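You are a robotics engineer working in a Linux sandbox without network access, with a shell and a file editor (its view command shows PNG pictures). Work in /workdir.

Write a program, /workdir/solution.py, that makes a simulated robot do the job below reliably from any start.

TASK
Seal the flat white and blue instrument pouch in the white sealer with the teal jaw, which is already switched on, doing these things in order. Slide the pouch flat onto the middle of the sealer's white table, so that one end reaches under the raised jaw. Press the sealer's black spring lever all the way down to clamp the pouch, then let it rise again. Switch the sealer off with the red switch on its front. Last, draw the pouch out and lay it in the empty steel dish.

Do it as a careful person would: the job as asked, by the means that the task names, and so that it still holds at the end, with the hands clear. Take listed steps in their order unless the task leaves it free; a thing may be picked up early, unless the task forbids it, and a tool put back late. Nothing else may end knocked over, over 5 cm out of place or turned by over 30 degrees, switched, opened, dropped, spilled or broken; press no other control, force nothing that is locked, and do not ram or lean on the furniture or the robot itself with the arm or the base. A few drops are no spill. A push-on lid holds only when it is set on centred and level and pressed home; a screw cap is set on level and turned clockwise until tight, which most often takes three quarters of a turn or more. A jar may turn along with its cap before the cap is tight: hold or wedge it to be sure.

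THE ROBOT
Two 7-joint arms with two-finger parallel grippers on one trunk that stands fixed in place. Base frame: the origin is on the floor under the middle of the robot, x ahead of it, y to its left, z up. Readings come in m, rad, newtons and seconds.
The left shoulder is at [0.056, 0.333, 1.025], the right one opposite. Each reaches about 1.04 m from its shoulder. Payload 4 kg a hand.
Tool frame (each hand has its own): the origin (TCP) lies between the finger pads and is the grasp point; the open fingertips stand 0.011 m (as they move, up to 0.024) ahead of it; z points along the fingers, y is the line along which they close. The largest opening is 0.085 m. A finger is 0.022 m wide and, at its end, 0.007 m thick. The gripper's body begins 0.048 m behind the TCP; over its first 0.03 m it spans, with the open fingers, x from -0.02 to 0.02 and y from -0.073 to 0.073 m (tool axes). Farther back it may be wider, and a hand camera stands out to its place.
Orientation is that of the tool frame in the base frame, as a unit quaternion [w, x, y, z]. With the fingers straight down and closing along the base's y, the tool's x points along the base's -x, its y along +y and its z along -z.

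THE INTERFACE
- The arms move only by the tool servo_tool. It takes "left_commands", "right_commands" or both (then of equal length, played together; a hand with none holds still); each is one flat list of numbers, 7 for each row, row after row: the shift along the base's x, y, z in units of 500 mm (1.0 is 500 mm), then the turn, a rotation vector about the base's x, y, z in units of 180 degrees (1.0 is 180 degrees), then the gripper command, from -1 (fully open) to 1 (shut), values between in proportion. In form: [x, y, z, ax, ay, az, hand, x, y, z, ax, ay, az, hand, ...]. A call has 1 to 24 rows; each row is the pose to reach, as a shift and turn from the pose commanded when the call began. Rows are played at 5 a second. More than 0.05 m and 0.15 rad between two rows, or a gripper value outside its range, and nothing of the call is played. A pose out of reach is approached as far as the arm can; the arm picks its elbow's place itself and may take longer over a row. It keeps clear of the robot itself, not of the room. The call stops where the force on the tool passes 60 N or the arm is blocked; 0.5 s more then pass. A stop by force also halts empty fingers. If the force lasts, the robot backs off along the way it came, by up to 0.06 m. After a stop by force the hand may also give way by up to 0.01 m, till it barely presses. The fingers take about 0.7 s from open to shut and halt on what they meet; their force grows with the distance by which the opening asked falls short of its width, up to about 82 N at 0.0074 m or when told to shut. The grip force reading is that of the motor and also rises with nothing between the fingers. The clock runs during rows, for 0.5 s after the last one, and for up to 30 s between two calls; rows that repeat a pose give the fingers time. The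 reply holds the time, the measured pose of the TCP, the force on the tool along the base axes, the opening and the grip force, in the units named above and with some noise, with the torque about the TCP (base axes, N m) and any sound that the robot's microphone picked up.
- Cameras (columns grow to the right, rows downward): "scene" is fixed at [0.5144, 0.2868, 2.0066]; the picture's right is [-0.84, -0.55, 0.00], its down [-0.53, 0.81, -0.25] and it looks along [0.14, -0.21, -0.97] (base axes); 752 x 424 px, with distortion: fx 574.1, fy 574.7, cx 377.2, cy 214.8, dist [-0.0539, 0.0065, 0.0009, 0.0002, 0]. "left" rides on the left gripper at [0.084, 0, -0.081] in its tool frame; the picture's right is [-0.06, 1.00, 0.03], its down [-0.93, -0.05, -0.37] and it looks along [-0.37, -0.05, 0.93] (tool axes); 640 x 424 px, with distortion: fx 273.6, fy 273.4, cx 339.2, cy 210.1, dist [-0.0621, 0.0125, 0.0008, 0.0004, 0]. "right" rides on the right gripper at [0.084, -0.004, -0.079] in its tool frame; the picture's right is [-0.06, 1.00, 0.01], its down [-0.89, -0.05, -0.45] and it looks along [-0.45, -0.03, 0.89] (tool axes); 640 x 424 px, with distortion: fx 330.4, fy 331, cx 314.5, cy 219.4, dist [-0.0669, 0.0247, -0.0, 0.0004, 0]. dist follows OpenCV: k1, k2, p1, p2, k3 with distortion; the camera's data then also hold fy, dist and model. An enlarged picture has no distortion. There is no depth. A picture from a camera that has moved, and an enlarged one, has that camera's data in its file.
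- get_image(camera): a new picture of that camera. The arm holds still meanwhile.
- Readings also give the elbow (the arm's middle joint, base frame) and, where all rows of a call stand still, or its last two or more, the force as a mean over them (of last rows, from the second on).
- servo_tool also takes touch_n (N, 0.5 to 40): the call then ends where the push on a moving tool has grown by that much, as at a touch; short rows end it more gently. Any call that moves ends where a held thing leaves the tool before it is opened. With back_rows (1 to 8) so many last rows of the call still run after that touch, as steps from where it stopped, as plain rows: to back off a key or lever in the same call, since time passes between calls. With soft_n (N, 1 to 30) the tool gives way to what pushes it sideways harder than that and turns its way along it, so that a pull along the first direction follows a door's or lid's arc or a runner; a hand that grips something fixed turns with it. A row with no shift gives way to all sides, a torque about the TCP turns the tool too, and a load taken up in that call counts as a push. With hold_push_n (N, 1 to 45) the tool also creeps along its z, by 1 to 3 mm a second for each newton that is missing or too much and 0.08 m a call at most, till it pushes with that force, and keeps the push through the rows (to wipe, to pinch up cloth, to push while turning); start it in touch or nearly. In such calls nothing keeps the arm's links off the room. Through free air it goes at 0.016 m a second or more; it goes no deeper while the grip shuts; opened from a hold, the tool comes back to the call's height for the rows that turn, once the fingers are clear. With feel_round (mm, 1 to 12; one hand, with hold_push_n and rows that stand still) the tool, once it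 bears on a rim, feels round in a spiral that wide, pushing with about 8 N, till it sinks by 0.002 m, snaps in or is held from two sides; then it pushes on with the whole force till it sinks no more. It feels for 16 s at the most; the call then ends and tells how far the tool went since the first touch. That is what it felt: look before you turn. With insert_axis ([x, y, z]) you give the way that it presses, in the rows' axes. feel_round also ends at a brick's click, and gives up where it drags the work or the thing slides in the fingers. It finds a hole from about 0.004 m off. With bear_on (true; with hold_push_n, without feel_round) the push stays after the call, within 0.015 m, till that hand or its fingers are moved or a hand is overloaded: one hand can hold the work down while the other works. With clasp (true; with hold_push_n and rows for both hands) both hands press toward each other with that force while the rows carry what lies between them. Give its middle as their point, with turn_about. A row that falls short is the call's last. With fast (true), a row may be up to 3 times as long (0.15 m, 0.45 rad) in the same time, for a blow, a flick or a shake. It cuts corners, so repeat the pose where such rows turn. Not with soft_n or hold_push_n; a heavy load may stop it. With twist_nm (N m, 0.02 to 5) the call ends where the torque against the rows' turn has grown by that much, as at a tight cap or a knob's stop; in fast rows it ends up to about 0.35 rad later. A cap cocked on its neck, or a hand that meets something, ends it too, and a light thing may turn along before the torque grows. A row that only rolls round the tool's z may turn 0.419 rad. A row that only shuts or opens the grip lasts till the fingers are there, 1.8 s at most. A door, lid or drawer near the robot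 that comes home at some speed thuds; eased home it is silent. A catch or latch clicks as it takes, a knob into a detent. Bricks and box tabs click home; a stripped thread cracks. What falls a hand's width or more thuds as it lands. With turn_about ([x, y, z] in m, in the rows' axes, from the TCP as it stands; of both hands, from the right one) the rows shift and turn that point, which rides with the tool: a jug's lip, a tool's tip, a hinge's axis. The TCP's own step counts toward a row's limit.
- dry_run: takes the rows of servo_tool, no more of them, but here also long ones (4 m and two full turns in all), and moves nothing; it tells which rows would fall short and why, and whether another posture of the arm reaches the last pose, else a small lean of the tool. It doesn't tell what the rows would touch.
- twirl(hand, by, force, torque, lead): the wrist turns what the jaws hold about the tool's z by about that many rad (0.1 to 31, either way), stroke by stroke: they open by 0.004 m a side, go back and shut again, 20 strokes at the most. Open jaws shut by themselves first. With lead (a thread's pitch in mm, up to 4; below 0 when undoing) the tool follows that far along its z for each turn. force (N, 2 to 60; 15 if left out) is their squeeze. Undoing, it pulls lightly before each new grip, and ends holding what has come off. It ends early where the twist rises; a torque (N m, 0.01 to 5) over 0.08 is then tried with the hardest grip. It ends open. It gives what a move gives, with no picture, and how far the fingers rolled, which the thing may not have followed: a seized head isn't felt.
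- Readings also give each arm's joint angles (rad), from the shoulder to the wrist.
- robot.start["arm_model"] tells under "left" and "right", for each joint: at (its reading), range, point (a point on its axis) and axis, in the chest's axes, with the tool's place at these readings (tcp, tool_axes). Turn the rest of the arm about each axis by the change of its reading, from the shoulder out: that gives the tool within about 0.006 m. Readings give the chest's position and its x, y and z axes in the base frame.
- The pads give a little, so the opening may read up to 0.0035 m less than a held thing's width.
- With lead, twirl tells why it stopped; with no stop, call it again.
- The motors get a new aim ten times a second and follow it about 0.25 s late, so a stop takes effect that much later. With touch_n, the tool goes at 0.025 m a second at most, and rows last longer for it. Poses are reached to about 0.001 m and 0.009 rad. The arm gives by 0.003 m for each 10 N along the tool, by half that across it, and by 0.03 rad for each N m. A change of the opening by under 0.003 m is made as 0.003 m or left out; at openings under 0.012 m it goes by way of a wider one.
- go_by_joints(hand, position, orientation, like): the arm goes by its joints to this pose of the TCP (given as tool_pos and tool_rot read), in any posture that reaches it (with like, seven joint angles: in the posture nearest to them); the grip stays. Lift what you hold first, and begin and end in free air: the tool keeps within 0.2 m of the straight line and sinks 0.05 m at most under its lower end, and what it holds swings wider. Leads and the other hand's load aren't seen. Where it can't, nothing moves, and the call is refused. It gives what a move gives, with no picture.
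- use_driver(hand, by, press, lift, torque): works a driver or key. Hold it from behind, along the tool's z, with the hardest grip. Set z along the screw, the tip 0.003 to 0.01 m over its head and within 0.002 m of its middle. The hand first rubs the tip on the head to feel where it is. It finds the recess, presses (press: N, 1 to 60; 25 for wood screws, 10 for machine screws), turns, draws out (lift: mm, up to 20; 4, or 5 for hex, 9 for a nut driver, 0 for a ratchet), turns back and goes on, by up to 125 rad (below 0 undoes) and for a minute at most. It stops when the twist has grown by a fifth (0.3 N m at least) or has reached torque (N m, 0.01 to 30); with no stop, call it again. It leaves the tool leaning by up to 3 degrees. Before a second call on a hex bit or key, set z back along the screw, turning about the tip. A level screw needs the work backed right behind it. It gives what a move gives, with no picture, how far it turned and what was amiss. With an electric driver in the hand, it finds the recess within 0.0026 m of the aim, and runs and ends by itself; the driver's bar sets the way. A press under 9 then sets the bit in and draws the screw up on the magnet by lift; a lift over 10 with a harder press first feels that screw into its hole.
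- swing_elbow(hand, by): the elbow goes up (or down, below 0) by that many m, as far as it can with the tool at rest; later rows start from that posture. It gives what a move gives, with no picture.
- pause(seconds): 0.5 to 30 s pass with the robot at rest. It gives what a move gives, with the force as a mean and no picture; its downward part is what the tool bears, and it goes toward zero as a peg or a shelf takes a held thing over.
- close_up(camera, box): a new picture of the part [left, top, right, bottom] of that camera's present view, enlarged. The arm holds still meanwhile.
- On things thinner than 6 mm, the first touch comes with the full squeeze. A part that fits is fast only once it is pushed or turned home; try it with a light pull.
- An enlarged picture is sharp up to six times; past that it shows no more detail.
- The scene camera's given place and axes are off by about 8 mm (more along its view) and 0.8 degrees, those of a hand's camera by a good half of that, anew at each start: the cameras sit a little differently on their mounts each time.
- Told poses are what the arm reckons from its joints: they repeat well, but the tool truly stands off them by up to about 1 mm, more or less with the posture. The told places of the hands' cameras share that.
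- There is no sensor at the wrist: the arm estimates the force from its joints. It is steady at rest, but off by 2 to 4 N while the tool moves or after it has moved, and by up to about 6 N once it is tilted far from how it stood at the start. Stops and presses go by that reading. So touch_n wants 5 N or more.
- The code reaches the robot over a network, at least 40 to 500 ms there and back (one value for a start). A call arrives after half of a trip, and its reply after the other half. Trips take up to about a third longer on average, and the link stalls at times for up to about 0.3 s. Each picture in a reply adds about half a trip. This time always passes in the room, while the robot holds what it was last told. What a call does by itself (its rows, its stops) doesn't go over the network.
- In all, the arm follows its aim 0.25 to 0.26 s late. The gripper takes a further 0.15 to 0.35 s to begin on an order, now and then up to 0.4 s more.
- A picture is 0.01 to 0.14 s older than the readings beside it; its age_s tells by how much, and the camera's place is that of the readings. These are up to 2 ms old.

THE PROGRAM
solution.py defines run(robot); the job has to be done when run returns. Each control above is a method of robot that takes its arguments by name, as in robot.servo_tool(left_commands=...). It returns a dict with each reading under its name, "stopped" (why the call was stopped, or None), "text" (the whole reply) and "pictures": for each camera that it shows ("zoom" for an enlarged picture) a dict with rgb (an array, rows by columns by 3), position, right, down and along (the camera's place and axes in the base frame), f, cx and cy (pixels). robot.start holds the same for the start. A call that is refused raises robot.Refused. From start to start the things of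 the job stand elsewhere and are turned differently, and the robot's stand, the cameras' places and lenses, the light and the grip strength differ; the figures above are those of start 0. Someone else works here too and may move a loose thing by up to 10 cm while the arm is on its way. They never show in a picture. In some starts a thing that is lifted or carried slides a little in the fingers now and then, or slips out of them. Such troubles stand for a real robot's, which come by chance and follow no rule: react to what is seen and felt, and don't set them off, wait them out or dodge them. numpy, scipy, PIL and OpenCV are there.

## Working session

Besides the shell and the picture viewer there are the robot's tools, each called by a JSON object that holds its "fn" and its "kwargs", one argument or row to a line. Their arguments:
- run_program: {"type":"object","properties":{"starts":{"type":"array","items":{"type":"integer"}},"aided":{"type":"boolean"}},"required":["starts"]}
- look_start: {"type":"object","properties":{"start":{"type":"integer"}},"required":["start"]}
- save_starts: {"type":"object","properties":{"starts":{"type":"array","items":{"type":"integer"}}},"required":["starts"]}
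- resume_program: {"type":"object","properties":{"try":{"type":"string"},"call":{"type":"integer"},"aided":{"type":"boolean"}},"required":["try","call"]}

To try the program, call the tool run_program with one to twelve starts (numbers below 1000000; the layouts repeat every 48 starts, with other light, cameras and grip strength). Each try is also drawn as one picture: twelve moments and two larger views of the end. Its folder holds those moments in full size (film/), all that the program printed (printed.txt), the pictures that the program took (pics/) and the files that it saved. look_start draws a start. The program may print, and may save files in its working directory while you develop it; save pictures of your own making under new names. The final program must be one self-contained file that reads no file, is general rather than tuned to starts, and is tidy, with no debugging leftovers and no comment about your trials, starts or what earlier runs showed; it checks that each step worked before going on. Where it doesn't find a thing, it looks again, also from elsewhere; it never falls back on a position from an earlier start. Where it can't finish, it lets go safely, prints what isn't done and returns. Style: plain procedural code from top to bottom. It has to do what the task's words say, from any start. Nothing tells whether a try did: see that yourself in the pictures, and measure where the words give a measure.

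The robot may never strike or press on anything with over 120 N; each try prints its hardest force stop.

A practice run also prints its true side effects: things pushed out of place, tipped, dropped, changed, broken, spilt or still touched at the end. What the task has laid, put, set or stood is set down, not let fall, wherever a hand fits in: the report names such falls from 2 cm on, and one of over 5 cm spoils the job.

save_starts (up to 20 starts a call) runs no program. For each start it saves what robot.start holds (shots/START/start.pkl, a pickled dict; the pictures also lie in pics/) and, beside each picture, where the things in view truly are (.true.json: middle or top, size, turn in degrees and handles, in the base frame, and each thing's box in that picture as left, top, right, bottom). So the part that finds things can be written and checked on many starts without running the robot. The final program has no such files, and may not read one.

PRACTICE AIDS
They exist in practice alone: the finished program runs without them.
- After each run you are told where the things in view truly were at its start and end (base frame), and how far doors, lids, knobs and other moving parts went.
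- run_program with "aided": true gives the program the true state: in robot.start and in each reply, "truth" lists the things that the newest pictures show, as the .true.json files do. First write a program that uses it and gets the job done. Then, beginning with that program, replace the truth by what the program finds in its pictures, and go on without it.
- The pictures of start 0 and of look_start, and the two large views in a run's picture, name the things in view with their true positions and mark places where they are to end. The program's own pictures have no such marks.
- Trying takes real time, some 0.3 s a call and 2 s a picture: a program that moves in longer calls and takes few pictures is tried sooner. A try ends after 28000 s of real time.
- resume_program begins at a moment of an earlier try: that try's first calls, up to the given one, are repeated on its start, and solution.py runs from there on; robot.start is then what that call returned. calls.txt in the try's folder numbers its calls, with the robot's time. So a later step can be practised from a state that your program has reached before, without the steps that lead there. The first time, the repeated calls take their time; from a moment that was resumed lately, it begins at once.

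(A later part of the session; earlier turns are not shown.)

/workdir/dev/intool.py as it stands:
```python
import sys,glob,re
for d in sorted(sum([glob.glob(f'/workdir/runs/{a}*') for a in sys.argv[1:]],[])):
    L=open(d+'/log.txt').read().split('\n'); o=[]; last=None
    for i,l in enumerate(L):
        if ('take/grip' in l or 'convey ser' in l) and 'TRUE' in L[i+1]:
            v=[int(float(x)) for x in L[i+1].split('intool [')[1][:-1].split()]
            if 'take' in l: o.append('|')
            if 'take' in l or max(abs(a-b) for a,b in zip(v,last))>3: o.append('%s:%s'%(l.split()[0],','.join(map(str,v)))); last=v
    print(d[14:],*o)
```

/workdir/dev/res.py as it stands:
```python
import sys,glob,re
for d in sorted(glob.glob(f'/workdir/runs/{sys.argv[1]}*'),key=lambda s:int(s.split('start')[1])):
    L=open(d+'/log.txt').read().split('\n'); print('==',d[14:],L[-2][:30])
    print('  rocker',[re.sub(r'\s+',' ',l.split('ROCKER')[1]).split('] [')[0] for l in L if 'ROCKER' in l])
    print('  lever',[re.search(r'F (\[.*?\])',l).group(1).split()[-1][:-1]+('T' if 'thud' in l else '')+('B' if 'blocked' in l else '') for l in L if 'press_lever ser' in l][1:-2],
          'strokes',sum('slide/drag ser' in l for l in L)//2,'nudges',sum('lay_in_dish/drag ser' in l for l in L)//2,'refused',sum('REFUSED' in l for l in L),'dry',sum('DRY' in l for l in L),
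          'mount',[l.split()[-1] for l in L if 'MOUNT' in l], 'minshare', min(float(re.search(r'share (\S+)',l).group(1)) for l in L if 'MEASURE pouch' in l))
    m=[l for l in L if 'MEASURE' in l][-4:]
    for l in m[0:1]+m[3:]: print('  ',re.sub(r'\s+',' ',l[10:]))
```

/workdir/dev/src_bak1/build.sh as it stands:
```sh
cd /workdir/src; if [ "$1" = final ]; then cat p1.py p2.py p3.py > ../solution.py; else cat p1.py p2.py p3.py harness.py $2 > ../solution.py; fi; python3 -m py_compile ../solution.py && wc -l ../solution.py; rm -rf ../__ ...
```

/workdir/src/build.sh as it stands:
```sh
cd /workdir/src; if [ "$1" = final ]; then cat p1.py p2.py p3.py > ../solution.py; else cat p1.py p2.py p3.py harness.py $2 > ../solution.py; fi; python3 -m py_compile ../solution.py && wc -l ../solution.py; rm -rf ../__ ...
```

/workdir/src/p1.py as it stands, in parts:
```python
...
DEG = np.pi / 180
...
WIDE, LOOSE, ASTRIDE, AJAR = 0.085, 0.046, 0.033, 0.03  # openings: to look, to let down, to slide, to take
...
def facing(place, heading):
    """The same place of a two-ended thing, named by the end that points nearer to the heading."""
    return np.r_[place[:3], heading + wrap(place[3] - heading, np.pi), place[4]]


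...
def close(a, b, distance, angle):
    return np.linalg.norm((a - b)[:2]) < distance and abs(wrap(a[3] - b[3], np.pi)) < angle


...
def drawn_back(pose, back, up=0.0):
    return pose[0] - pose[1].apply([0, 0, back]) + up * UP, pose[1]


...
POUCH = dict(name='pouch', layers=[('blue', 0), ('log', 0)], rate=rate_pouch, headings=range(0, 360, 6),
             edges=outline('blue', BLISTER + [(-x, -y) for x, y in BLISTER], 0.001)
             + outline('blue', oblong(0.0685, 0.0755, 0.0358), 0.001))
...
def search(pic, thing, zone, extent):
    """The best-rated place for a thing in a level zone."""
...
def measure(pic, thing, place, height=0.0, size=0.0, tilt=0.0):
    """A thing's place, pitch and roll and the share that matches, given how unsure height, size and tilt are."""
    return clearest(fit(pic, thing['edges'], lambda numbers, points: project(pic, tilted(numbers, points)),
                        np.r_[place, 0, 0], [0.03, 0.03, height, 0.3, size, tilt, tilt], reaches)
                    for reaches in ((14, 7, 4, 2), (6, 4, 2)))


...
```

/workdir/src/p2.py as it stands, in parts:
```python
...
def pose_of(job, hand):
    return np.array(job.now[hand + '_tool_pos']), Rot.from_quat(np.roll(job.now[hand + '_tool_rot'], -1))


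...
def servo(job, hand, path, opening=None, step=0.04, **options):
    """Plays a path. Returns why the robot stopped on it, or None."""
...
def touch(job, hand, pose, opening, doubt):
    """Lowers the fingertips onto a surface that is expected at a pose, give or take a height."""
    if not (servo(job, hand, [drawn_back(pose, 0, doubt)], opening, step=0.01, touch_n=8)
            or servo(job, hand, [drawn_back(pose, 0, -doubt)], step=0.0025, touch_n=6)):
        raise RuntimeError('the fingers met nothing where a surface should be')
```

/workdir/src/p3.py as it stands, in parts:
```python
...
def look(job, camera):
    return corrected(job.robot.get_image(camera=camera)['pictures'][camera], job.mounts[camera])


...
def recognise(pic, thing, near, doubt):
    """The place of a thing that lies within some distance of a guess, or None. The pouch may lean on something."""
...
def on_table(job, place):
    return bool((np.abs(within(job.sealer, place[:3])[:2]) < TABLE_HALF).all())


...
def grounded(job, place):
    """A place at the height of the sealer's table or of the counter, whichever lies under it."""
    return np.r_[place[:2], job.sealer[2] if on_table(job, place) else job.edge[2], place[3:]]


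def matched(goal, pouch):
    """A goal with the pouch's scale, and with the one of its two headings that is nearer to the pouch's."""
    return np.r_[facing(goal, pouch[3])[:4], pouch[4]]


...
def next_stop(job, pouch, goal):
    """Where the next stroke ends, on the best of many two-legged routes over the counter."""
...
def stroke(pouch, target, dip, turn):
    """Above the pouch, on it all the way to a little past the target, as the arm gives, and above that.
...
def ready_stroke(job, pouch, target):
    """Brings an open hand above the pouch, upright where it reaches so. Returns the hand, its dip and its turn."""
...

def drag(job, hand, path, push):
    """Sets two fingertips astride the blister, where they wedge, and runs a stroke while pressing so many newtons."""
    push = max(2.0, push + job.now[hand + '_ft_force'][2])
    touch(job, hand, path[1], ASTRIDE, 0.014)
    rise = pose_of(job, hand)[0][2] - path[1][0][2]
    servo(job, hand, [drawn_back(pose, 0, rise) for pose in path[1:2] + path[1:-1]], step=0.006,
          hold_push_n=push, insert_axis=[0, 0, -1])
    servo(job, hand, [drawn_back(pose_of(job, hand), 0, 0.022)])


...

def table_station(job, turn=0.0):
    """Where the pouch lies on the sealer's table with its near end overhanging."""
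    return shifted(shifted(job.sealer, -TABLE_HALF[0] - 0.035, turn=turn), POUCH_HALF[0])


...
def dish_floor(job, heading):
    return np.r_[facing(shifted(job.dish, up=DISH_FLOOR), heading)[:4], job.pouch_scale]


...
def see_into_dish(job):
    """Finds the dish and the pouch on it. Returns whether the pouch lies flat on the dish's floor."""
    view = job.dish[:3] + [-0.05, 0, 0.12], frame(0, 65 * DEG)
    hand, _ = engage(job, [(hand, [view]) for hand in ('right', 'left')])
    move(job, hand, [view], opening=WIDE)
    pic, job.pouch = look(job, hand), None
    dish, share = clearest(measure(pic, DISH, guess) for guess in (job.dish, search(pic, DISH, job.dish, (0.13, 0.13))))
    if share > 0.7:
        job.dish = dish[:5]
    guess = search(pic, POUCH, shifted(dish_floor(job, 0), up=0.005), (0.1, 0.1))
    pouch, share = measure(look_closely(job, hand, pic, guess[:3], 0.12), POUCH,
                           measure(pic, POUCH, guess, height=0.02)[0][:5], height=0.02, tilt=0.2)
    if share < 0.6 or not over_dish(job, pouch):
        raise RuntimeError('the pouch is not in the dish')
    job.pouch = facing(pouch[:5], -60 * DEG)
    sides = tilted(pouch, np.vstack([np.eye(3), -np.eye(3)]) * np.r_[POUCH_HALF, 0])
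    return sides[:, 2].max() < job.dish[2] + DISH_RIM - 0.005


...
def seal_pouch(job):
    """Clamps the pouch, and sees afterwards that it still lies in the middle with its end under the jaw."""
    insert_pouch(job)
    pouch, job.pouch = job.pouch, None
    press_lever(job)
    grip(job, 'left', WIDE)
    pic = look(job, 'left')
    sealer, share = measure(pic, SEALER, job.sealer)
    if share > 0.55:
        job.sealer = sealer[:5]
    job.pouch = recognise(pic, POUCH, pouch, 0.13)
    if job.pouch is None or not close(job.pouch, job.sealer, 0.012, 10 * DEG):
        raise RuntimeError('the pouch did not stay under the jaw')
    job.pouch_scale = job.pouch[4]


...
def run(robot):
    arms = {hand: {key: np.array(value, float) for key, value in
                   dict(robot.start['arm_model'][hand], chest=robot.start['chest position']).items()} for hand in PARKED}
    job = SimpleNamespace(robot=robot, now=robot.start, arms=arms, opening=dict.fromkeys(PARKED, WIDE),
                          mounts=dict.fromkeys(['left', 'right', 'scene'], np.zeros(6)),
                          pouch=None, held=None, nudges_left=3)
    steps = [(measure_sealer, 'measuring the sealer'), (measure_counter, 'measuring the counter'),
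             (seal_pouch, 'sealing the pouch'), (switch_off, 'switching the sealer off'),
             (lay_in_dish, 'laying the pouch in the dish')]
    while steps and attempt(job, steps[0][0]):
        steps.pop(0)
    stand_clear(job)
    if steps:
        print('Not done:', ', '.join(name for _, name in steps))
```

```bash
cd /workdir; python3 dev/res.py 035 | cut -c1-200;  python3 dev/intool.py 035; grep -A12 -m1 "see_into_dish" runs/035_start32/log.txt | cut -c1-200; grep -A1000 -m1 "see_into_dish" runs/035_start32/log.txt | grep MEASURE | cut -c1-150 | head -20; grep MOUNT runs/035_start32/log.txt
```

```text
== 035_start25 cpu 23.121687672
  rocker [' [-0.0002 0.037 ] 12.0 [0.759, 0.072, 0.886]', ' [-0.0001 0.0365] 11.9 [0.759, 0.072, 0.886]', ' [-0.0001 0.0248] -12.0 [0.759, 0.072, 0.886]']
  lever ['13.8', '18.4TB', '4.4'] strokes 7 nudges 0 refused 0 dry 0 mount ['1.00', '0.95'] minshare 0.98
    dish [ 0.6247 -0.1509 0.8581] hd 165.1 sc 0.997 tilt 0.0 0.0 share 0.99 err [-2.3 0.1 0.1] 0.1
    pouch [ 0.6301 -0.1508 0.8628] hd 165.2 sc 1.003 tilt -0.8 -1.9 share 1.00 err [ 1.1 -0.8 0.8] 0.2
== 035_start26 cpu 29.683366255000003
  rocker [' [-0.0016 0.0374] 12.0 [0.738, 0.13, 0.89]', ' [-0.0013 0.0245] -12.0 [0.738, 0.13, 0.89]']
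  lever ['9.7', '32.2T', '9.9'] strokes 9 nudges 0 refused 1 dry 1 mount ['1.00', '1.00'] minshare 0.49
    dish [ 0.6545 -0.1408 0.8621] hd 109.0 sc 0.997 tilt 0.0 0.0 share 1.00 err [-2.5 0.2 0.1] -0.0
    pouch [ 0.6564 -0.1433 0.8682] hd 109.3 sc 0.989 tilt -1.3 0.9 share 1.00 err [-1.6 -0.3 2.2] 0.3
== 035_start27 cpu 24.470689243000002
  rocker [' [0.0011 0.037 ] 12.0 [0.779, 0.064, 0.887]', ' [0.0007 0.037 ] 12.0 [0.779, 0.064, 0.887]', ' [0.0007 0.024 ] -12.0 [0.779, 0.064, 0.887]']
  lever ['6.8', '19.5T', '2.1'] strokes 7 nudges 0 refused 2 dry 0 mount ['1.00', '0.98'] minshare 0.89
    dish [ 0.6443 -0.1856 0.8595] hd 80.2 sc 1.000 tilt 0.0 0.0 share 1.00 err [-1.7 -3.6 0.5] 0.2
    pouch [ 0.6483 -0.1812 0.8645] hd 260.2 sc 0.995 tilt -1.5 -0.1 share 1.00 err [-0.7 0.8 1.5] 0.2
== 035_start28 cpu 25.018978143000002
  rocker [' [-0.0016 0.037 ] 12.0 [0.777, 0.066, 0.885]', ' [-0.0015 0.0245] -12.0 [0.777, 0.066, 0.885]']
  lever ['10.7', '14.3TB'] strokes 10 nudges 0 refused 3 dry 1 mount ['1.00', '1.00'] minshare 0.97
    dish [ 0.6804 -0.1611 0.8568] hd 115.8 sc 0.984 tilt 0.0 0.0 share 1.00 err [-0.6 0.9 -0.2] -0.2
    pouch [ 0.6765 -0.1674 0.8616] hd 116.0 sc 0.996 tilt -0.4 0.9 share 1.00 err [ 0.5 -1.4 0.6] 0.0
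== 035_start29 cpu 27.831618384000002
  rocker [' [0.0008 0.037 ] 12.0 [0.73, 0.122, 0.892]', ' [0.0006 0.025 ] -12.0 [0.73, 0.122, 0.892]']
  lever ['7.5', '21.8T'] strokes 5 nudges 0 refused 0 dry 0 mount ['1.00', '0.84', '0.84', '0.84'] minshare 0.99
    dish [ 0.6724 -0.0984 0.8644] hd 143.4 sc 0.993 tilt 0.0 0.0 share 1.00 err [0.4 0.6 0.4] 0.4
    pouch [ 0.6704 -0.1004 0.8682] hd 143.9 sc 1.001 tilt -1.5 0.9 share 1.00 err [1.4 0.6 0.2] -0.1
== 035_start30 cpu 20.400703140999997
  rocker [' [-0.0019 0.0375] 12.0 [0.727, 0.135, 0.882]', ' [-0.0021 0.025 ] -12.0 [0.727, 0.135, 0.882]']
  lever ['1.8', '12.3T'] strokes 4 nudges 0 refused 1 dry 0 mount ['1.00', '1.00'] minshare 0.98
    dish [ 0.6699 -0.1923 0.8532] hd 127.7 sc 0.997 tilt 0.0 0.0 share 0.82 err [-1.1 -1.3 -0.8] -0.3
    pouch [ 0.6706 -0.1949 0.8605] hd 127.9 sc 0.993 tilt -1.8 0.9 share 1.00 err [-0.4 -1.9 2.5] -0.1
== 035_start32 cpu 29.492599128000002
  rocker [' [-0.0015 0.0365] 12.0 [0.749, 0.171, 0.892]', ' [-0.0009 0.036 ] 12.0 [0.749, 0.171, 0.892]', ' [-0.0011 0.0245] -12.0 [0.75, 0.171, 0.892]']
  lever ['11.2', '14.2TB'] strokes 8 nudges 3 refused 0 dry 0 mount ['1.00', '1.00'] minshare 1.0
    dish [ 0.6263 -0.1629 0.8635] hd 119.5 sc 1.003 tilt 0.0 0.0 share 1.00 err [ 0.3 0.1 -0.5] -0.5
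    pouch [ 0.6266 -0.1617 0.872 ] hd 119.7 sc 0.988 tilt -2.0 0.8 share 1.00 err [ 0.6 -0.7 4. ] -0.3
== 035_start33 cpu 22.845547491999998
  rocker [' [-0.0024 0.0365] 12.0 [0.733, 0.192, 0.883]', ' [-0.0018 0.025 ] -12.0 [0.734, 0.192, 0.883]']
  lever ['11.4', '16.2TB'] strokes 6 nudges 0 refused 1 dry 0 mount ['1.00', '1.00'] minshare 0.97
    dish [ 0.645 -0.0941 0.8548] hd 109.7 sc 1.000 tilt 0.0 0.0 share 1.00 err [-0. -0.1 -0.2] -0.3
    pouch [ 0.6417 -0.0947 0.8595] hd 109.7 sc 1.001 tilt -1.1 0.2 share 1.00 err [ 0.7 -1.7 0.5] -0.3
== 035_start34 cpu 21.528431098
  rocker [' [-0.0008 0.0355] 12.0 [0.781, 0.023, 0.892]', ' [-0.0007 0.025 ] -12.0 [0.781, 0.023, 0.892]']
  lever ['9.2', '25.2T', '4.4'] strokes 8 nudges 0 refused 2 dry 0 mount ['1.00', '1.00'] minshare 1.0
    dish [ 0.5913 -0.0401 0.8643] hd 21.1 sc 1.004 tilt 0.0 0.0 share 0.98 err [ 1.3 -1.1 -0.7] 0.1
    pouch [ 0.5946 -0.0416 0.8704] hd 201.0 sc 0.999 tilt -1.4 0.0 share 1.00 err [ 1.6 -1.6 1.4] -0.0
== 035_start35 cpu 25.648672986
  rocker [' [-0.0003 0.036 ] 12.0 [0.749, 0.12, 0.88]', ' [-0.0003 0.0245] -12.0 [0.749, 0.12, 0.88]']
  lever ['11.6', '19.6TB', '6.8'] strokes 11 nudges 0 refused 4 dry 0 mount ['1.00', '1.00'] minshare 0.94
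    dish [ 0.5657 -0.2324 0.8519] hd 91.4 sc 0.995 tilt 0.0 0.0 share 0.89 err [ 1.7 -1.4 -0.1] -0.6
    pouch [ 0.561 -0.2331 0.858 ] hd -88.3 sc 0.997 tilt -0.7 0.4 share 1.00 err [ 1. -0.1 2. ] -0.3
035_start25 | 82:1,5,94 | 168:1,4,94
035_start26 | 103:0,-4,93 | 187:1,-4,94
035_start27 | 90:0,-4,93 | 177:0,5,94
035_start28 | 99:0,-5,94 | 189:0,-6,92
035_start29 | 105:0,-4,91 | 174:-1,-4,91
035_start30 | 74:-1,-5,94 | 143:-1,-5,93
035_start32 | 91:0,-4,95 | 176:0,-4,94
035_start33 | 76:-1,-5,92 | 157:0,4,90
035_start34 | 84:0,-4,93 | 166:-2,-4,93 169:0,-4,99
035_start35 | 109:0,-4,93 | 195:-1,-4,93
192 lay_in_dish/see_into_dish ser r 389.9 [0.5761, -0.1617, 0.9831] F [1.0, 1.0, 0.1] o 0.0848 0.0 q [-0.4, 0.8, -1.4, 1.7, -1.9, -1.2, 1.9]  
193 lay_in_dish/see_into_dish/look get_image right P [0.626, -0.165, 0.872] 120.0 0 [0.868, 0.877] D [0.626, -0.163, 0.872] -60.0
   MEASURE dish [ 0.6263 -0.1629  0.8635] hd 119.5 sc 1.003 tilt 0.0 0.0 share 1.00 err [ 0.3  0.1 -0.5] -0.5
   MEASURE dish [ 0.6263 -0.1629  0.8635] hd 119.5 sc 1.003 tilt 0.0 0.0 share 1.00 err [ 0.3  0.1 -0.5] -0.5
194 lay_in_dish/see_into_dish/look_closely close_up right P [0.626, -0.165, 0.872] 120.0 0 [0.868, 0.877] D [0.626, -0.163, 0.872] -60.0
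   MEASURE pouch [ 0.6269 -0.1649  0.8719] hd 119.7 sc 0.988 tilt 0.0 0.0 share 1.00 err [0.9 0.1 3.9] -0.3
   MEASURE pouch [ 0.6275 -0.1657  0.8721] hd 119.7 sc 0.988 tilt -1.9 0.7 share 1.00 err [ 1.5 -0.7  4.1] -0.3
196 lay_in_dish/ready_stroke ser r 393.4 [0.6272, -0.1646, 0.9686] F [0.0, 1.3, -0.6] o 0.0848 0.0 q [-0.1, 1.0, -1.1, 1.0, -2.3, -1.6, 1.3]  
197 lay_in_dish/drag/touch ser r 396.2 [0.6273, -0.1662, 0.9125] F [-0.8, 1.5, -0.7] o 0.0328 0.1 q [-0.1, 1.0, -1.1, 1.1, -2.3, -1.5, 1.3]  
198 lay_in_dish/drag/touch ser r 399.0 [0.6277, -0.1657, 0.8948] F [-0.4, 1.7, -0.8] o 0.0328 0.3 q [-0.2, 1.0, -1.1, 1.1, -2.3, -1.4, 1.3]  stopped in row 11 (right hand): the force on the tool chang
      TRUE [0.627, -0.165, 0.872] 120.0 1 [0.867, 0.877] intool [-1.  0. 23.]
199 lay_in_dish/drag ser r 400.4 [0.6253, -0.1611, 0.8941] F [0.0, -1.4, 2.8] o 0.0332 1.5 q [-0.1, 1.0, -1.1, 1.1, -2.3, -1.4, 1.3]  
      TRUE [0.625, -0.161, 0.872] 120.0 2 [0.866, 0.878] intool [-0.  0. 22.]
   MEASURE dish [ 0.6263 -0.1629  0.8635] hd 119.5 sc 1.003 tilt 0.0 0.0 share 1.00 err [ 0.3  0.1 -0.5] -0.5
   MEASURE dish [ 0.6263 -0.1629  0.8635] hd 119.5 sc 1.003 tilt 0.0 0.0 share 1.00 err [ 0.3  0.1 -0.5] -0.5
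   MEASURE pouch [ 0.6269 -0.1649  0.8719] hd 119.7 sc 0.988 tilt 0.0 0.0 share 1.00 err [0.9 0.1 3.9] -0.3
   MEASURE pouch [ 0.6275 -0.1657  0.8721] hd 119.7 sc 0.988 tilt -1.9 0.7 share 1.00 err [ 1.5 -0.7  4.1] -0.3
   MEASURE dish [ 0.6268 -0.1631  0.8635] hd 119.5 sc 1.003 tilt 0.0 0.0 share 1.00 err [ 0.8 -0.1 -0.5] -0.5
   MEASURE dish [ 0.6268 -0.1631  0.8635] hd 119.5 sc 1.003 tilt 0.0 0.0 share 1.00 err [ 0.8 -0.1 -0.5] -0.5
   MEASURE pouch [ 0.6261 -0.1615  0.8721] hd 119.6 sc 0.988 tilt 0.0 0.0 share 1.00 err [ 1.1 -0.5  4.1] -0.4
   MEASURE pouch [ 0.6265 -0.1622  0.872 ] hd 119.7 sc 0.988 tilt -2.1 0.7 share 1.00 err [ 1.5 -1.2  4. ] -0.3
   MEASURE dish [ 0.6262 -0.1631  0.8635] hd 119.5 sc 1.003 tilt 0.0 0.0 share 1.00 err [ 0.2 -0.1 -0.5] -0.5
   MEASURE dish [ 0.6262 -0.1631  0.8635] hd 119.5 sc 1.003 tilt 0.0 0.0 share 1.00 err [ 0.2 -0.1 -0.5] -0.5
   MEASURE pouch [ 0.6263 -0.1638  0.8718] hd 119.5 sc 0.988 tilt 0.0 0.0 share 1.00 err [ 0.3 -0.8  3.8] -0.5
   MEASURE pouch [ 0.6266 -0.1643  0.8721] hd 119.5 sc 0.988 tilt -2.0 0.9 share 1.00 err [ 0.6 -1.3  4.1] -0.5
   MEASURE dish [ 0.6267 -0.1632  0.8635] hd 119.5 sc 1.003 tilt 0.0 0.0 share 1.00 err [ 0.7 -0.2 -0.5] -0.5
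   MEASURE dish [ 0.6266 -0.1632  0.8635] hd 119.5 sc 1.003 tilt 0.0 0.0 share 1.00 err [ 0.6 -0.2 -0.5] -0.5
   MEASURE pouch [ 0.6264 -0.1613  0.8722] hd 119.6 sc 0.988 tilt 0.0 0.0 share 1.00 err [ 0.4 -0.3  4.2] -0.4
   MEASURE pouch [ 0.6268 -0.162   0.8721] hd 119.7 sc 0.988 tilt -2.1 0.7 share 1.00 err [ 0.8 -1.   4.1] -0.3
   MEASURE dish [ 0.6267 -0.1628  0.8635] hd 119.5 sc 1.003 tilt 0.0 0.0 share 1.00 err [ 0.7  0.2 -0.5] -0.5
   MEASURE dish [ 0.6267 -0.1628  0.8635] hd 119.5 sc 1.003 tilt 0.0 0.0 share 1.00 err [ 0.7  0.2 -0.5] -0.5
   MEASURE pouch [ 0.6265 -0.1609  0.872 ] hd 119.6 sc 0.988 tilt 0.0 0.0 share 1.00 err [0.5 0.1 4. ] -0.4
   MEASURE pouch [ 0.6267 -0.1618  0.8718] hd 119.7 sc 0.988 tilt -2.1 0.8 share 1.00 err [ 0.7 -0.8  3.8] -0.3
   MOUNT [-3.7  0.2 -6.1] [ 0.02 -0.09 -0.16] share 1.00
   MOUNT [-4.3 -1.7  0.4] [ 0.01  0.03 -0.37] share 1.00
```

```bash
cd /workdir; cat > dev/sc.py <<'E'
import sys,glob,re,numpy as np
for d in sorted(sum([glob.glob(f'/workdir/runs/{a}*') for a in sys.argv[1:]],[])):
    L=open(d+'/log.txt').read().split('\n'); S=[];Z=[]
    for i,l in enumerate(L):
        if 'slide/look get' in l:
            m=re.search(r'\[(.*?)\].*sc (\S+).*share (\S+)',L[i+1]); 
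            if float(m.group(3))>.8: S.append(float(m.group(2))); Z.append(float(m.group(1).split()[2]))
    S=np.array(S);Z=np.array(Z); top=S[Z<Z.min()+.02]
    i=[i for i,l in enumerate(L) if 'see_into_dish/look_closely' in l][0]
    m=re.search(r'\[(.*?)\].*sc (\S+) tilt (\S+) (\S+)',L[i+2]); z=float(m.group(1).split()[2]); sc,pt,rl=map(float,m.groups()[1:])
    dz=float(re.search(r'\[(.*?)\]',L[i-1]).group(1).split()[2])
    h=lambda s:(z-dz-.004)*1000-(s-sc)*205
    print(d[14:],'top %.3f all %.3f low %.3f used %.3f'%(np.median(top),np.median(S),np.median(S[Z>Z.min()+.02]),sc),'h used %.1f top %.1f all %.1f one %.1f pitch %.1f'%(h(sc),h(np.median(top)),h(np.median(S)),h(1),pt))
E
python3 dev/sc.py 033 034 035; grep -B12 -A6 -m1 "share 0.49" runs/035_start26/log.txt | cut -c1-220
```

```text
033_start10 top 0.995 all 0.995 low 0.994 used 0.989 h used 0.9 top -0.3 all -0.3 one -1.4 pitch 0.3
033_start13 top 0.998 all 0.999 low 1.007 used 1.013 h used -3.2 top -0.1 all -0.3 one -0.5 pitch 0.0
033_start15 top 1.000 all 0.998 low 0.997 used 0.999 h used 0.8 top 0.6 all 1.0 one 0.6 pitch 0.7
033_start16 top 1.000 all 1.001 low 1.001 used 1.005 h used -2.4 top -1.4 all -1.6 one -1.4 pitch -0.3
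033_start21 top 1.004 all 1.003 low 1.002 used 1.003 h used 1.0 top 0.8 all 1.0 one 1.6 pitch -1.9
033_start7 top 1.003 all 0.995 low 0.994 used 0.991 h used 2.1 top -0.4 all 1.3 one 0.3 pitch 0.4
034_start17 top 1.002 all 1.001 low 0.993 used 0.993 h used 1.4 top -0.4 all -0.2 one -0.0 pitch -0.6
034_start18 top 1.001 all 0.999 low 0.998 used 0.998 h used 2.4 top 1.8 all 2.2 one 2.0 pitch -1.4
034_start19 top 0.998 all 0.998 low 0.998 used 0.998 h used 2.3 top 2.2 all 2.3 one 1.9 pitch -1.8
034_start22 top 0.991 all 0.993 low 0.995 used 0.993 h used 0.7 top 1.1 all 0.7 one -0.7 pitch -0.7
034_start23 top 0.999 all 1.000 low 1.002 used 1.006 h used -0.2 top 1.2 all 1.0 one 1.0 pitch 0.6
034_start24 top 1.001 all 0.995 low 0.994 used 0.993 h used 1.5 top -0.1 all 1.1 one 0.1 pitch -1.2
035_start25 top 1.004 all 1.003 low 1.003 used 1.003 h used 0.7 top 0.5 all 0.7 one 1.3 pitch -0.8
035_start26 top 1.002 all 1.001 low 0.992 used 0.989 h used 2.1 top -0.6 all -0.4 one -0.2 pitch -1.3
035_start27 top 0.999 all 0.997 low 0.996 used 0.995 h used 1.0 top 0.2 all 0.6 one -0.0 pitch -1.5
035_start28 top 1.004 all 1.002 low 0.997 used 0.996 h used 0.8 top -0.8 all -0.4 one -0.0 pitch -0.4
035_start29 top 0.997 all 0.997 low 1.000 used 1.001 h used -0.2 top 0.6 all 0.6 one 0.0 pitch -1.5
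035_start30 top 1.004 all 1.000 low 0.996 used 0.993 h used 3.3 top 0.9 all 1.8 one 1.9 pitch -1.8
035_start32 top 1.002 all 0.997 low 0.992 used 0.988 h used 4.6 top 1.8 all 2.8 one 2.1 pitch -1.9
035_start33 top 0.995 all 0.994 low 0.992 used 1.001 h used 0.7 top 1.9 all 2.2 one 0.9 pitch -1.1
035_start34 top 1.002 all 1.000 low 0.998 used 0.999 h used 2.1 top 1.5 all 1.9 one 1.9 pitch -1.4
035_start35 top 1.002 all 1.002 low 0.996 used 0.997 h used 2.1 top 1.1 all 1.2 one 1.5 pitch -0.7
   MEASURE pouch [0.5864 0.3585 0.8621] hd -131.4 sc 1.002 tilt 0.0 0.0 share 1.00 err [0.4 0.5 0.1] -0.4
49 seal_pouch/insert_pouch/bring_to_edge/slide/drag/touch ser l 117.6 [0.5863, 0.3595, 0.9033] F [0.6, -1.0, -0.4] o 0.0327 0.1 q [-0.6, 0.9, -1.1, 1.4, 0.8, 1.3, 1.7]  
      TRUE [0.559, 0.287, 0.866] 229.0 0 [0.862, 0.871] intool [ 73. -27.  37.]
50 seal_pouch/insert_pouch/bring_to_edge/slide/drag/touch ser l 120.4 [0.5867, 0.3582, 0.8878] F [-0.8, -1.8, 1.0] o 0.0327 0.1 q [-0.6, 0.9, -1.1, 1.4, 0.9, 1.3, 1.7]  stopped in row 9 (left hand): the force on the tool
      TRUE [0.559, 0.287, 0.866] 229.0 0 [0.861, 0.871] intool [ 72. -26.  21.]
51 seal_pouch/insert_pouch/bring_to_edge/slide/drag ser l 125.7 [0.5815, 0.2432, 0.8866] F [-0.3, 0.4, 5.6] o 0.0337 0.0 q [-0.4, 1.0, -1.1, 1.4, 0.9, 1.3, 1.8]  
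      TRUE [0.533, 0.194, 0.864] 219.0 2 [0.856, 0.872] intool [ 67. -16.  23.]
52 seal_pouch/insert_pouch/bring_to_edge/slide/drag ser l 126.8 [0.5801, 0.2428, 0.9059] F [-0.1, -0.7, 0.7] o 0.0327 0.2 q [-0.4, 0.9, -1.1, 1.4, 0.8, 1.4, 1.8]  
      TRUE [0.533, 0.194, 0.866] 219.0 1 [0.861, 0.871] intool [ 66. -16.  40.]
54 seal_pouch/insert_pouch/bring_to_edge/slide/ready_stroke ser l 129.1 [0.5817, 0.2467, 0.9584] F [0.4, -0.9, -1.3] o 0.0848 0.0 q [-0.4, 0.9, -1.2, 1.3, 0.8, 1.5, 1.9]  
      TRUE [0.533, 0.194, 0.866] 219.0 0 [0.862, 0.871] intool [ 70. -19.  92.]
55 seal_pouch/insert_pouch/bring_to_edge/slide/look get_image left P [0.533, 0.194, 0.866] 219.0 0 [0.862, 0.871] D [0.656, -0.14, 0.87] 109.0
   MEASURE pouch [0.5336 0.194  0.8621] hd -141.2 sc 1.002 tilt 0.0 0.0 share 0.49 err [0.6 0.  0.1] -0.2
   MEASURE pouch [0.5335 0.1941 0.8633] hd -141.3 sc 1.000 tilt -0.8 -1.9 share 0.49 err [0.5 0.1 1.3] -0.3
56 stand_clear/park ser l 132.6 [0.5813, 0.2471, 1.0696] F [0.5, -2.5, -0.4] o 0.0848 0.1 q [-0.3, 0.8, -1.2, 1.0, 0.7, 1.7, 2.0]  
57 stand_clear/park ser l 135.4 [0.29, 0.4097, 1.1493] F [0.6, -3.9, 0.5] o 0.0848 0.1 q [-1.7, 0.6, -2.2, 1.7, 0.5, 1.8, 2.1]  
58 seal_pouch/insert_pouch/find/look get_image scene P [0.533, 0.194, 0.866] 219.0 0 [0.862, 0.871] D [0.656, -0.14, 0.87] 109.0
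59 seal_pouch/insert_pouch/find/look_closely close_up scene P [0.533, 0.194, 0.866] 219.0 0 [0.862, 0.871] D [0.656, -0.14, 0.87] 109.0
   MEASURE dish [ 0.6563 -0.1568  0.8621] hd 109.9 sc 1.004 tilt 0.0 0.0 share 1.00 err [  0.3 -16.8   0.1] 0.9
```

```bash
cd /workdir; cat > dev/jump.py <<'E'
import sys,glob,re,json,numpy as np
for d in sorted(sum([glob.glob(f'/workdir/runs/{a}*') for a in sys.argv[1:]],[])):
    L=open(d+'/log.txt').read().split('\n'); P=D=None; last=''
    for l in L:
        if re.match(r'\d+ ',l): last=l
        m=re.search(r'(?:TRUE| P) (\[.*?\]) (\S+)',l)
        if m:
            p=np.array(json.loads(m.group(1)))
            if P is not None and np.linalg.norm(p-P)>.012 and not re.search(r'drag ser|convey|take|let_down|release',last): print(d[14:],'POUCH',P,p,re.sub(r' F .*| P .*','',last))
            P=p
        m=re.search(r' D (\[.*?\])',l)
        if m:
            p=np.array(json.loads(m.group(1)))
            if D is not None and np.linalg.norm(p-D)>.009: print(d[14:],'DISH',D,p,re.sub(r' P .*','',last))
            D=p
E
python3 dev/jump.py 02 033 034 035 | cut -c1-220
```

```text
020_start1 POUCH [0.619 0.289 0.866] [0.635 0.307 0.866] 41 seal_pouch/insert_pouch/bring_to_edge/slide/drag/touch ser l 79.4 [0.6187, 0.2905, 0.9009]
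020_start2 POUCH [0.564 0.156 0.864] [0.608 0.12  0.864] 32 seal_pouch/insert_pouch/bring_to_edge/slide/drag/touch ser l 57.0 [0.5638, 0.156, 0.901]
020_start7 POUCH [0.55  0.195 0.864] [0.606 0.192 0.864] 32 seal_pouch/insert_pouch/bring_to_edge/slide/drag/touch ser l 72.6 [0.5494, 0.1931, 0.9]
022_start10 DISH [ 0.631 -0.157  0.871] [ 0.639 -0.15   0.871] 333 lay_in_dish/see_into_dish/look get_image right
022_start10 DISH [ 0.639 -0.15   0.871] [ 0.645 -0.143  0.871] 343 lay_in_dish/see_into_dish/look get_image right
022_start10 DISH [ 0.638 -0.127  0.871] [ 0.645 -0.116  0.871] 477 lay_in_dish/see_into_dish/look get_image right
022_start10 DISH [ 0.638 -0.118  0.871] [ 0.646 -0.109  0.871] 499 lay_in_dish/see_into_dish/look get_image right
022_start7 DISH [ 0.559 -0.093  0.868] [ 0.569 -0.082  0.868] 192 lay_in_dish/see_into_dish/look get_image left
022_start7 DISH [ 0.569 -0.082  0.868] [ 0.57  -0.1    0.868] 206 lay_in_dish/see_into_dish/look get_image left
022_start7 DISH [ 0.57  -0.1    0.868] [ 0.565 -0.088  0.868] 222 lay_in_dish/see_into_dish/look get_image left
022_start7 DISH [ 0.564 -0.088  0.868] [ 0.562 -0.097  0.868] 255 lay_in_dish/see_into_dish/look get_image right
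022_start7 DISH [ 0.562 -0.097  0.868] [ 0.562 -0.108  0.868] 267 lay_in_dish/see_into_dish/look get_image right
022_start7 DISH [ 0.562 -0.108  0.868] [ 0.561 -0.118  0.868] 277 lay_in_dish/see_into_dish/look get_image right
022_start7 DISH [ 0.563 -0.112  0.868] [ 0.562 -0.121  0.868] 297 lay_in_dish/see_into_dish/look get_image right
022_start7 DISH [ 0.564 -0.115  0.868] [ 0.565 -0.124  0.868] 317 lay_in_dish/see_into_dish/look get_image right
022_start7 DISH [ 0.566 -0.139  0.868] [ 0.565 -0.15   0.868] 359 lay_in_dish/see_into_dish/look get_image right
022_start7 DISH [ 0.559 -0.163  0.868] [ 0.558 -0.172  0.868] 391 lay_in_dish/see_into_dish/look get_image right
022_start7 DISH [ 0.551 -0.193  0.868] [ 0.54  -0.203  0.868] 431 lay_in_dish/see_into_dish/look get_image right
022_start8 POUCH [0.682 0.311 0.862] [0.637 0.382 0.862] 49 seal_pouch/insert_pouch/bring_to_edge/slide/drag/touch ser l 111.0 [0.6812, 0.3117, 0.8983]
028_start14 DISH [ 0.568 -0.198  0.874] [ 0.587 -0.183  0.874] 195 lay_in_dish/see_into_dish/look get_image right
033_start16 DISH [ 0.602 -0.188  0.864] [ 0.612 -0.192  0.864] 161 lay_in_dish/see_into_dish/look get_image right
033_start21 POUCH [0.741 0.285 0.857] [0.69  0.267 0.857] 52 seal_pouch/insert_pouch/bring_to_edge/slide/drag/touch ser l 115.2 [0.7424, 0.284, 0.8941]
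033_start7 DISH [ 0.559 -0.093  0.868] [ 0.568 -0.083  0.868] 193 lay_in_dish/see_into_dish/look get_image right
034_start17 POUCH [0.571 0.216 0.861] [0.611 0.179 0.861] 50 seal_pouch/insert_pouch/bring_to_edge/slide/drag/touch ser l 116.2 [0.5707, 0.2163, 0.8978]
035_start26 POUCH [0.586 0.358 0.866] [0.559 0.287 0.866] 49 seal_pouch/insert_pouch/bring_to_edge/slide/drag/touch ser l 117.6 [0.5863, 0.3595, 0.9033]
035_start27 POUCH [0.66  0.011 0.863] [0.654 0.103 0.863] 55 seal_pouch/insert_pouch/bring_to_edge/slide/drag/touch ser l 124.3 [0.6618, 0.0113, 0.8997]
035_start28 POUCH [0.575 0.126 0.862] [0.596 0.108 0.862] 54 seal_pouch/insert_pouch/bring_to_edge/slide/drag/touch ser l 140.5 [0.5747, 0.1256, 0.8976]
035_start35 POUCH [0.597 0.038 0.857] [ 0.543 -0.024  0.857] 48 seal_pouch/insert_pouch/bring_to_edge/slide/drag/touch ser l 97.7 [0.5966, 0.0383, 0.8927]
```

```bash
cd /workdir; cp -r src dev/src_bak2; python3 - <<'E'
p='/workdir/src/p3.py'; s=open(p).read()
a=s.index("def drag("); b=s.index("def table_station")
s=s[:a]+'''def drag(job, hand, path, push, expected=None):
    """Sets two fingertips astride the blister, where they wedge, and runs a stroke while pressing so many newtons.

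    Returns whether it did: the stroke is left out if the pouch is no longer seen at an expected place.
    """
    push, present = max(2.0, push + job.now[hand + '_ft_force'][2]), True
    touch(job, hand, path[1], ASTRIDE, 0.014)
    if expected is not None:
        seen, share = measure(look(job, hand), POUCH, expected)
        present = share > 0.3 and close(seen[:5], expected, 0.01, 10 * DEG)
    if present:
        rise = pose_of(job, hand)[0][2] - path[1][0][2]
        servo(job, hand, [drawn_back(pose, 0, rise) for pose in path[1:2] + path[1:-1]], step=0.006,
              hold_push_n=push, insert_axis=[0, 0, -1])
    servo(job, hand, [drawn_back(pose_of(job, hand), 0, 0.022)])
    return present


def slide(job, goal, distance, angle):
    """Slides the pouch in strokes till it is seen within a distance and an angle of a place."""
    dragged = True
    for _ in range(18):
        pouch, job.pouch = job.pouch, None
        goal = matched(goal, pouch)
        target = goal if on_table(job, goal) else grounded(job, next_stop(job, pouch, goal))
        hand, style = ready_stroke(job, pouch, target)
        seen = recognise(look(job, hand), POUCH, grounded(job, pouch), 0.13)
        if seen is None:
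            raise RuntimeError('the pouch is not where it was')
        job.pouch = facing(seen, pouch[3])
        job.pouch_scales.append(seen[4])
        if close(seen, goal, distance, angle):
            return
        if close(seen, pouch, 0.035, 20 * DEG):
            false_alarm = not dragged and close(seen, pouch, 0.004, 4 * DEG)
            dragged = drag(job, hand, stroke(job.pouch, target, *style), 7, None if false_alarm else seen)
            job.pouch = target if dragged else job.pouch
    raise RuntimeError('the pouch does not slide to its place')


'''+s[b:]
s=s.replace("[:4], job.pouch_scale]","[:4], np.median(job.pouch_scales)]")
s=s.replace("    job.pouch_scale = job.pouch[4]\n","")
s=s.replace("pouch=None, held=None, nudges_left=3)","pouch=None, pouch_scales=[], held=None, nudges_left=3)")
s=s.replace("DISH_RIM - 0.005","DISH_RIM - 0.004")
open(p,'w').write(s)
E
sh src/build.sh
```

```text
1083 ../solution.py
```

{"fn": "run_program", "kwargs": {
  "starts": [26,35,32,28],
  "aided": true
}}

```text
start 26: the program ran to its end; ended at 509 s after 208 calls; force stops 0; side effects: none; picture: runs/036_start26/film.png
truly, at the start (base frame, m): instrument pouch middle [0.586, 0.358, 0.866], turned 139.0 degrees; sealer table top [0.839, 0.213, 0.912], turned -86.0 degrees; sealer lever middle [0.9, 0.217, 0.987], turned to -0.0 degrees (shut 0.0, open 28.0); pouch sealer power switch middle [0.737, 0.13, 0.89], turned to 12.0 degrees (shut -12.0, open 12.0); instrument dish middle [0.656, -0.14, 0.87], turned 109.0 degrees; autoclave power switch middle [0.62, 0.597, 1.032], turned to -12.0 degrees (shut -12.0, open 12.0)
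truly, at the end (base frame, m): instrument pouch middle [0.657, -0.143, 0.87], turned 19.0 degrees; sealer table top [0.839, 0.213, 0.912], turned -86.0 degrees; sealer lever middle [0.9, 0.217, 0.987], turned to -0.0 degrees (shut 0.0, open 28.0); pouch sealer power switch middle [0.737, 0.13, 0.89], turned to -12.0 degrees (shut -12.0, open 12.0); instrument dish middle [0.656, -0.141, 0.87], turned 109.0 degrees; sponge middle [0.614, -0.342, 0.878]; autoclave vent valve middle [0.614, 0.572, 0.947], turned to 0.0 degrees (shut 0.0, open 90.0)
truly, parts that move: sealer lever turns from 0 (shut) to 28 (open) degrees: -0 at the start, -0 to 27.4 on the way, -0 at the end; pouch sealer power switch turns from -12 (shut) to 12 (open) degrees: 12 at the start, -12 to 12 on the way, -12 at the end; autoclave power switch turns from -12 (shut) to 12 (open) degrees: -12 at the start, -12 to -12 on the way, -12 at the end; autoclave vent valve turns from 0 (shut) to 90 (open) degrees: 0 at the start, 0 to 0 on the way, 0 at the end; cleaning drawer slides from 0 (shut) to 450 (open) mm: 0 at the start, 0 to 0 on the way, 0 at the end; ultrasonic bath lid turns from 0 (shut) to 100 (open) degrees: -0 at the start, -0 to -0 on the way, -0 at the end; glove drawer slides from 0 (shut) to 450 (open) mm: 0 at the start, 0 to 0 on the way, 0 at the end; ultrasonic bath start button slides from 0 (shut) to 3 (open) mm: -0 at the start, -0 to -0 on the way, -0 at the end

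start 35: the program ran to its end; ended at 393 s after 204 calls; force stops 0; side effects: none; picture: runs/036_start35/film.png
truly, at the start (base frame, m): instrument pouch middle [0.597, 0.038, 0.857], turned -6.0 degrees; sealer table top [0.857, 0.194, 0.902], turned -91.0 degrees; sealer lever middle [0.918, 0.193, 0.978], turned to -0.0 degrees (shut 0.0, open 28.0); pouch sealer power switch middle [0.748, 0.12, 0.881], turned to 12.0 degrees (shut -12.0, open 12.0); instrument dish middle [0.564, -0.231, 0.86], turned -88.0 degrees; autoclave start button middle [0.587, 0.5, 1.022], slid to -0.0 (shut 0.0, open 0.003); autoclave power switch middle [0.585, 0.55, 1.022], turned to -12.0 degrees (shut -12.0, open 12.0); autoclave vent valve middle [0.58, 0.525, 0.937], turned to 0.0 degrees (shut 0.0, open 90.0)
truly, at the end (base frame, m): instrument pouch middle [0.56, -0.232, 0.861], turned -178.0 degrees; sealer table top [0.857, 0.193, 0.902], turned -91.0 degrees; sealer lever middle [0.918, 0.193, 0.978], turned to -0.0 degrees (shut 0.0, open 28.0); pouch sealer power switch middle [0.748, 0.12, 0.88], turned to -12.0 degrees (shut -12.0, open 12.0); instrument dish middle [0.564, -0.231, 0.86], turned -88.0 degrees; autoclave power switch middle [0.585, 0.55, 1.022], turned to -12.0 degrees (shut -12.0, open 12.0); autoclave vent valve middle [0.58, 0.525, 0.937], turned to 0.0 degrees (shut 0.0, open 90.0); sponge middle [0.673, -0.367, 0.869]
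truly, parts that move: sealer lever turns from 0 (shut) to 28 (open) degrees: -0 at the start, -0 to 16.9 on the way, -0 at the end; pouch sealer power switch turns from -12 (shut) to 12 (open) degrees: 12 at the start, -12 to 12 on the way, -12 at the end; autoclave start button slides from 0 (shut) to 3 (open) mm: -0 at the start, -0 to -0 on the way, -0 at the end; autoclave power switch turns from -12 (shut) to 12 (open) degrees: -12 at the start, -12 to -12 on the way, -12 at the end; autoclave vent valve turns from 0 (shut) to 90 (open) degrees: 0 at the start, 0 to 0 on the way, 0 at the end; cleaning drawer slides from 0 (shut) to 450 (open) mm: 0 at the start, 0 to 0 on the way, 0 at the end; ultrasonic bath lid turns from 0 (shut) to 100 (open) degrees: -0 at the start, -0 to -0 on the way, -0 at the end; autoclave door turns from 0 (shut) to 105 (open) degrees: 0 at the start, 0 to 0 on the way, 0 at the end

start 32: the program ran to its end; ended at 400 s after 206 calls; force stops 0; side effects: none; picture: runs/036_start32/film.png
truly, at the start (base frame, m): instrument pouch middle [0.595, 0.423, 0.868], turned 133.0 degrees; sealer table top [0.852, 0.251, 0.914], turned -87.0 degrees; sealer lever middle [0.913, 0.255, 0.989], turned to -0.0 degrees (shut 0.0, open 28.0); pouch sealer power switch middle [0.748, 0.17, 0.892], turned to 12.0 degrees (shut -12.0, open 12.0); instrument dish middle [0.623, -0.16, 0.872], turned -60.0 degrees
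truly, at the end (base frame, m): instrument pouch middle [0.628, -0.165, 0.872], turned 30.0 degrees; sealer table top [0.852, 0.251, 0.914], turned -87.0 degrees; sealer lever middle [0.913, 0.255, 0.989], turned to -0.0 degrees (shut 0.0, open 28.0); pouch sealer power switch middle [0.748, 0.17, 0.892], turned to -12.0 degrees (shut -12.0, open 12.0); instrument dish middle [0.626, -0.164, 0.872], turned -60.0 degrees; sponge middle [0.659, -0.333, 0.88]; autoclave vent valve middle [0.587, 0.607, 0.949], turned to 0.0 degrees (shut 0.0, open 90.0)
truly, parts that move: sealer lever turns from 0 (shut) to 28 (open) degrees: -0 at the start, -0 to 20.4 on the way, -0 at the end; pouch sealer power switch turns from -12 (shut) to 12 (open) degrees: 12 at the start, -12 to 12 on the way, -12 at the end; autoclave power switch turns from -12 (shut) to 12 (open) degrees: -12 at the start, -12 to -12 on the way, -12 at the end; autoclave vent valve turns from 0 (shut) to 90 (open) degrees: 0 at the start, 0 to 0 on the way, 0 at the end; cleaning drawer slides from 0 (shut) to 450 (open) mm: 0 at the start, 0 to 0 on the way, 0 at the end; ultrasonic bath lid turns from 0 (shut) to 100 (open) degrees: -0 at the start, -0 to -0 on the way, -0 at the end; ultrasonic bath start button slides from 0 (shut) to 3 (open) mm: -0 at the start, -0 to -0 on the way, -0 at the end; glove drawer slides from 0 (shut) to 450 (open) mm: 0 at the start, 0 to 0 on the way, 0 at the end

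start 28: the program ran to its end; ended at 478 s after 201 calls; force stops 0; side effects: none; picture: runs/036_start28/film.png
truly, at the start (base frame, m): instrument pouch middle [0.575, 0.126, 0.862], turned 98.0 degrees; sealer table top [0.883, 0.143, 0.907], turned -89.0 degrees; sealer lever middle [0.944, 0.143, 0.982], turned to -0.0 degrees (shut 0.0, open 28.0); pouch sealer power switch middle [0.776, 0.066, 0.886], turned to 12.0 degrees (shut -12.0, open 12.0); instrument dish middle [0.68, -0.161, 0.865], turned -64.0 degrees
truly, at the end (base frame, m): instrument pouch middle [0.674, -0.166, 0.866], turned 26.0 degrees; sealer table top [0.883, 0.142, 0.907], turned -89.0 degrees; sealer lever middle [0.944, 0.143, 0.982], turned to -0.0 degrees (shut 0.0, open 28.0); pouch sealer power switch middle [0.776, 0.066, 0.885], turned to -12.0 degrees (shut -12.0, open 12.0); instrument dish middle [0.68, -0.161, 0.865], turned -64.0 degrees; sponge middle [0.629, -0.432, 0.874]; autoclave vent valve middle [0.654, 0.506, 0.942], turned to 0.0 degrees (shut 0.0, open 90.0)
truly, parts that move: sealer lever turns from 0 (shut) to 28 (open) degrees: -0 at the start, -0 to 20.5 on the way, -0 at the end; pouch sealer power switch turns from -12 (shut) to 12 (open) degrees: 12 at the start, -12 to 12 on the way, -12 at the end; autoclave vent valve turns from 0 (shut) to 90 (open) degrees: 0 at the start, 0 to 0 on the way, 0 at the end; cleaning drawer slides from 0 (shut) to 450 (open) mm: 0 at the start, 0 to 0 on the way, 0 at the end; ultrasonic bath lid turns from 0 (shut) to 100 (open) degrees: -0 at the start, -0 to -0 on the way, -0 at the end; glove drawer slides from 0 (shut) to 450 (open) mm: 0 at the start, 0 to 0 on the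 way, 0 at the end; ultrasonic bath start button slides from 0 (shut) to 3 (open) mm: -0 at the start, -0 to -0 on the way, -0 at the end; autoclave door turns from 0 (shut) to 105 (open) degrees: 0 at the start, 0 to 0 on the way, 0 at the end
```

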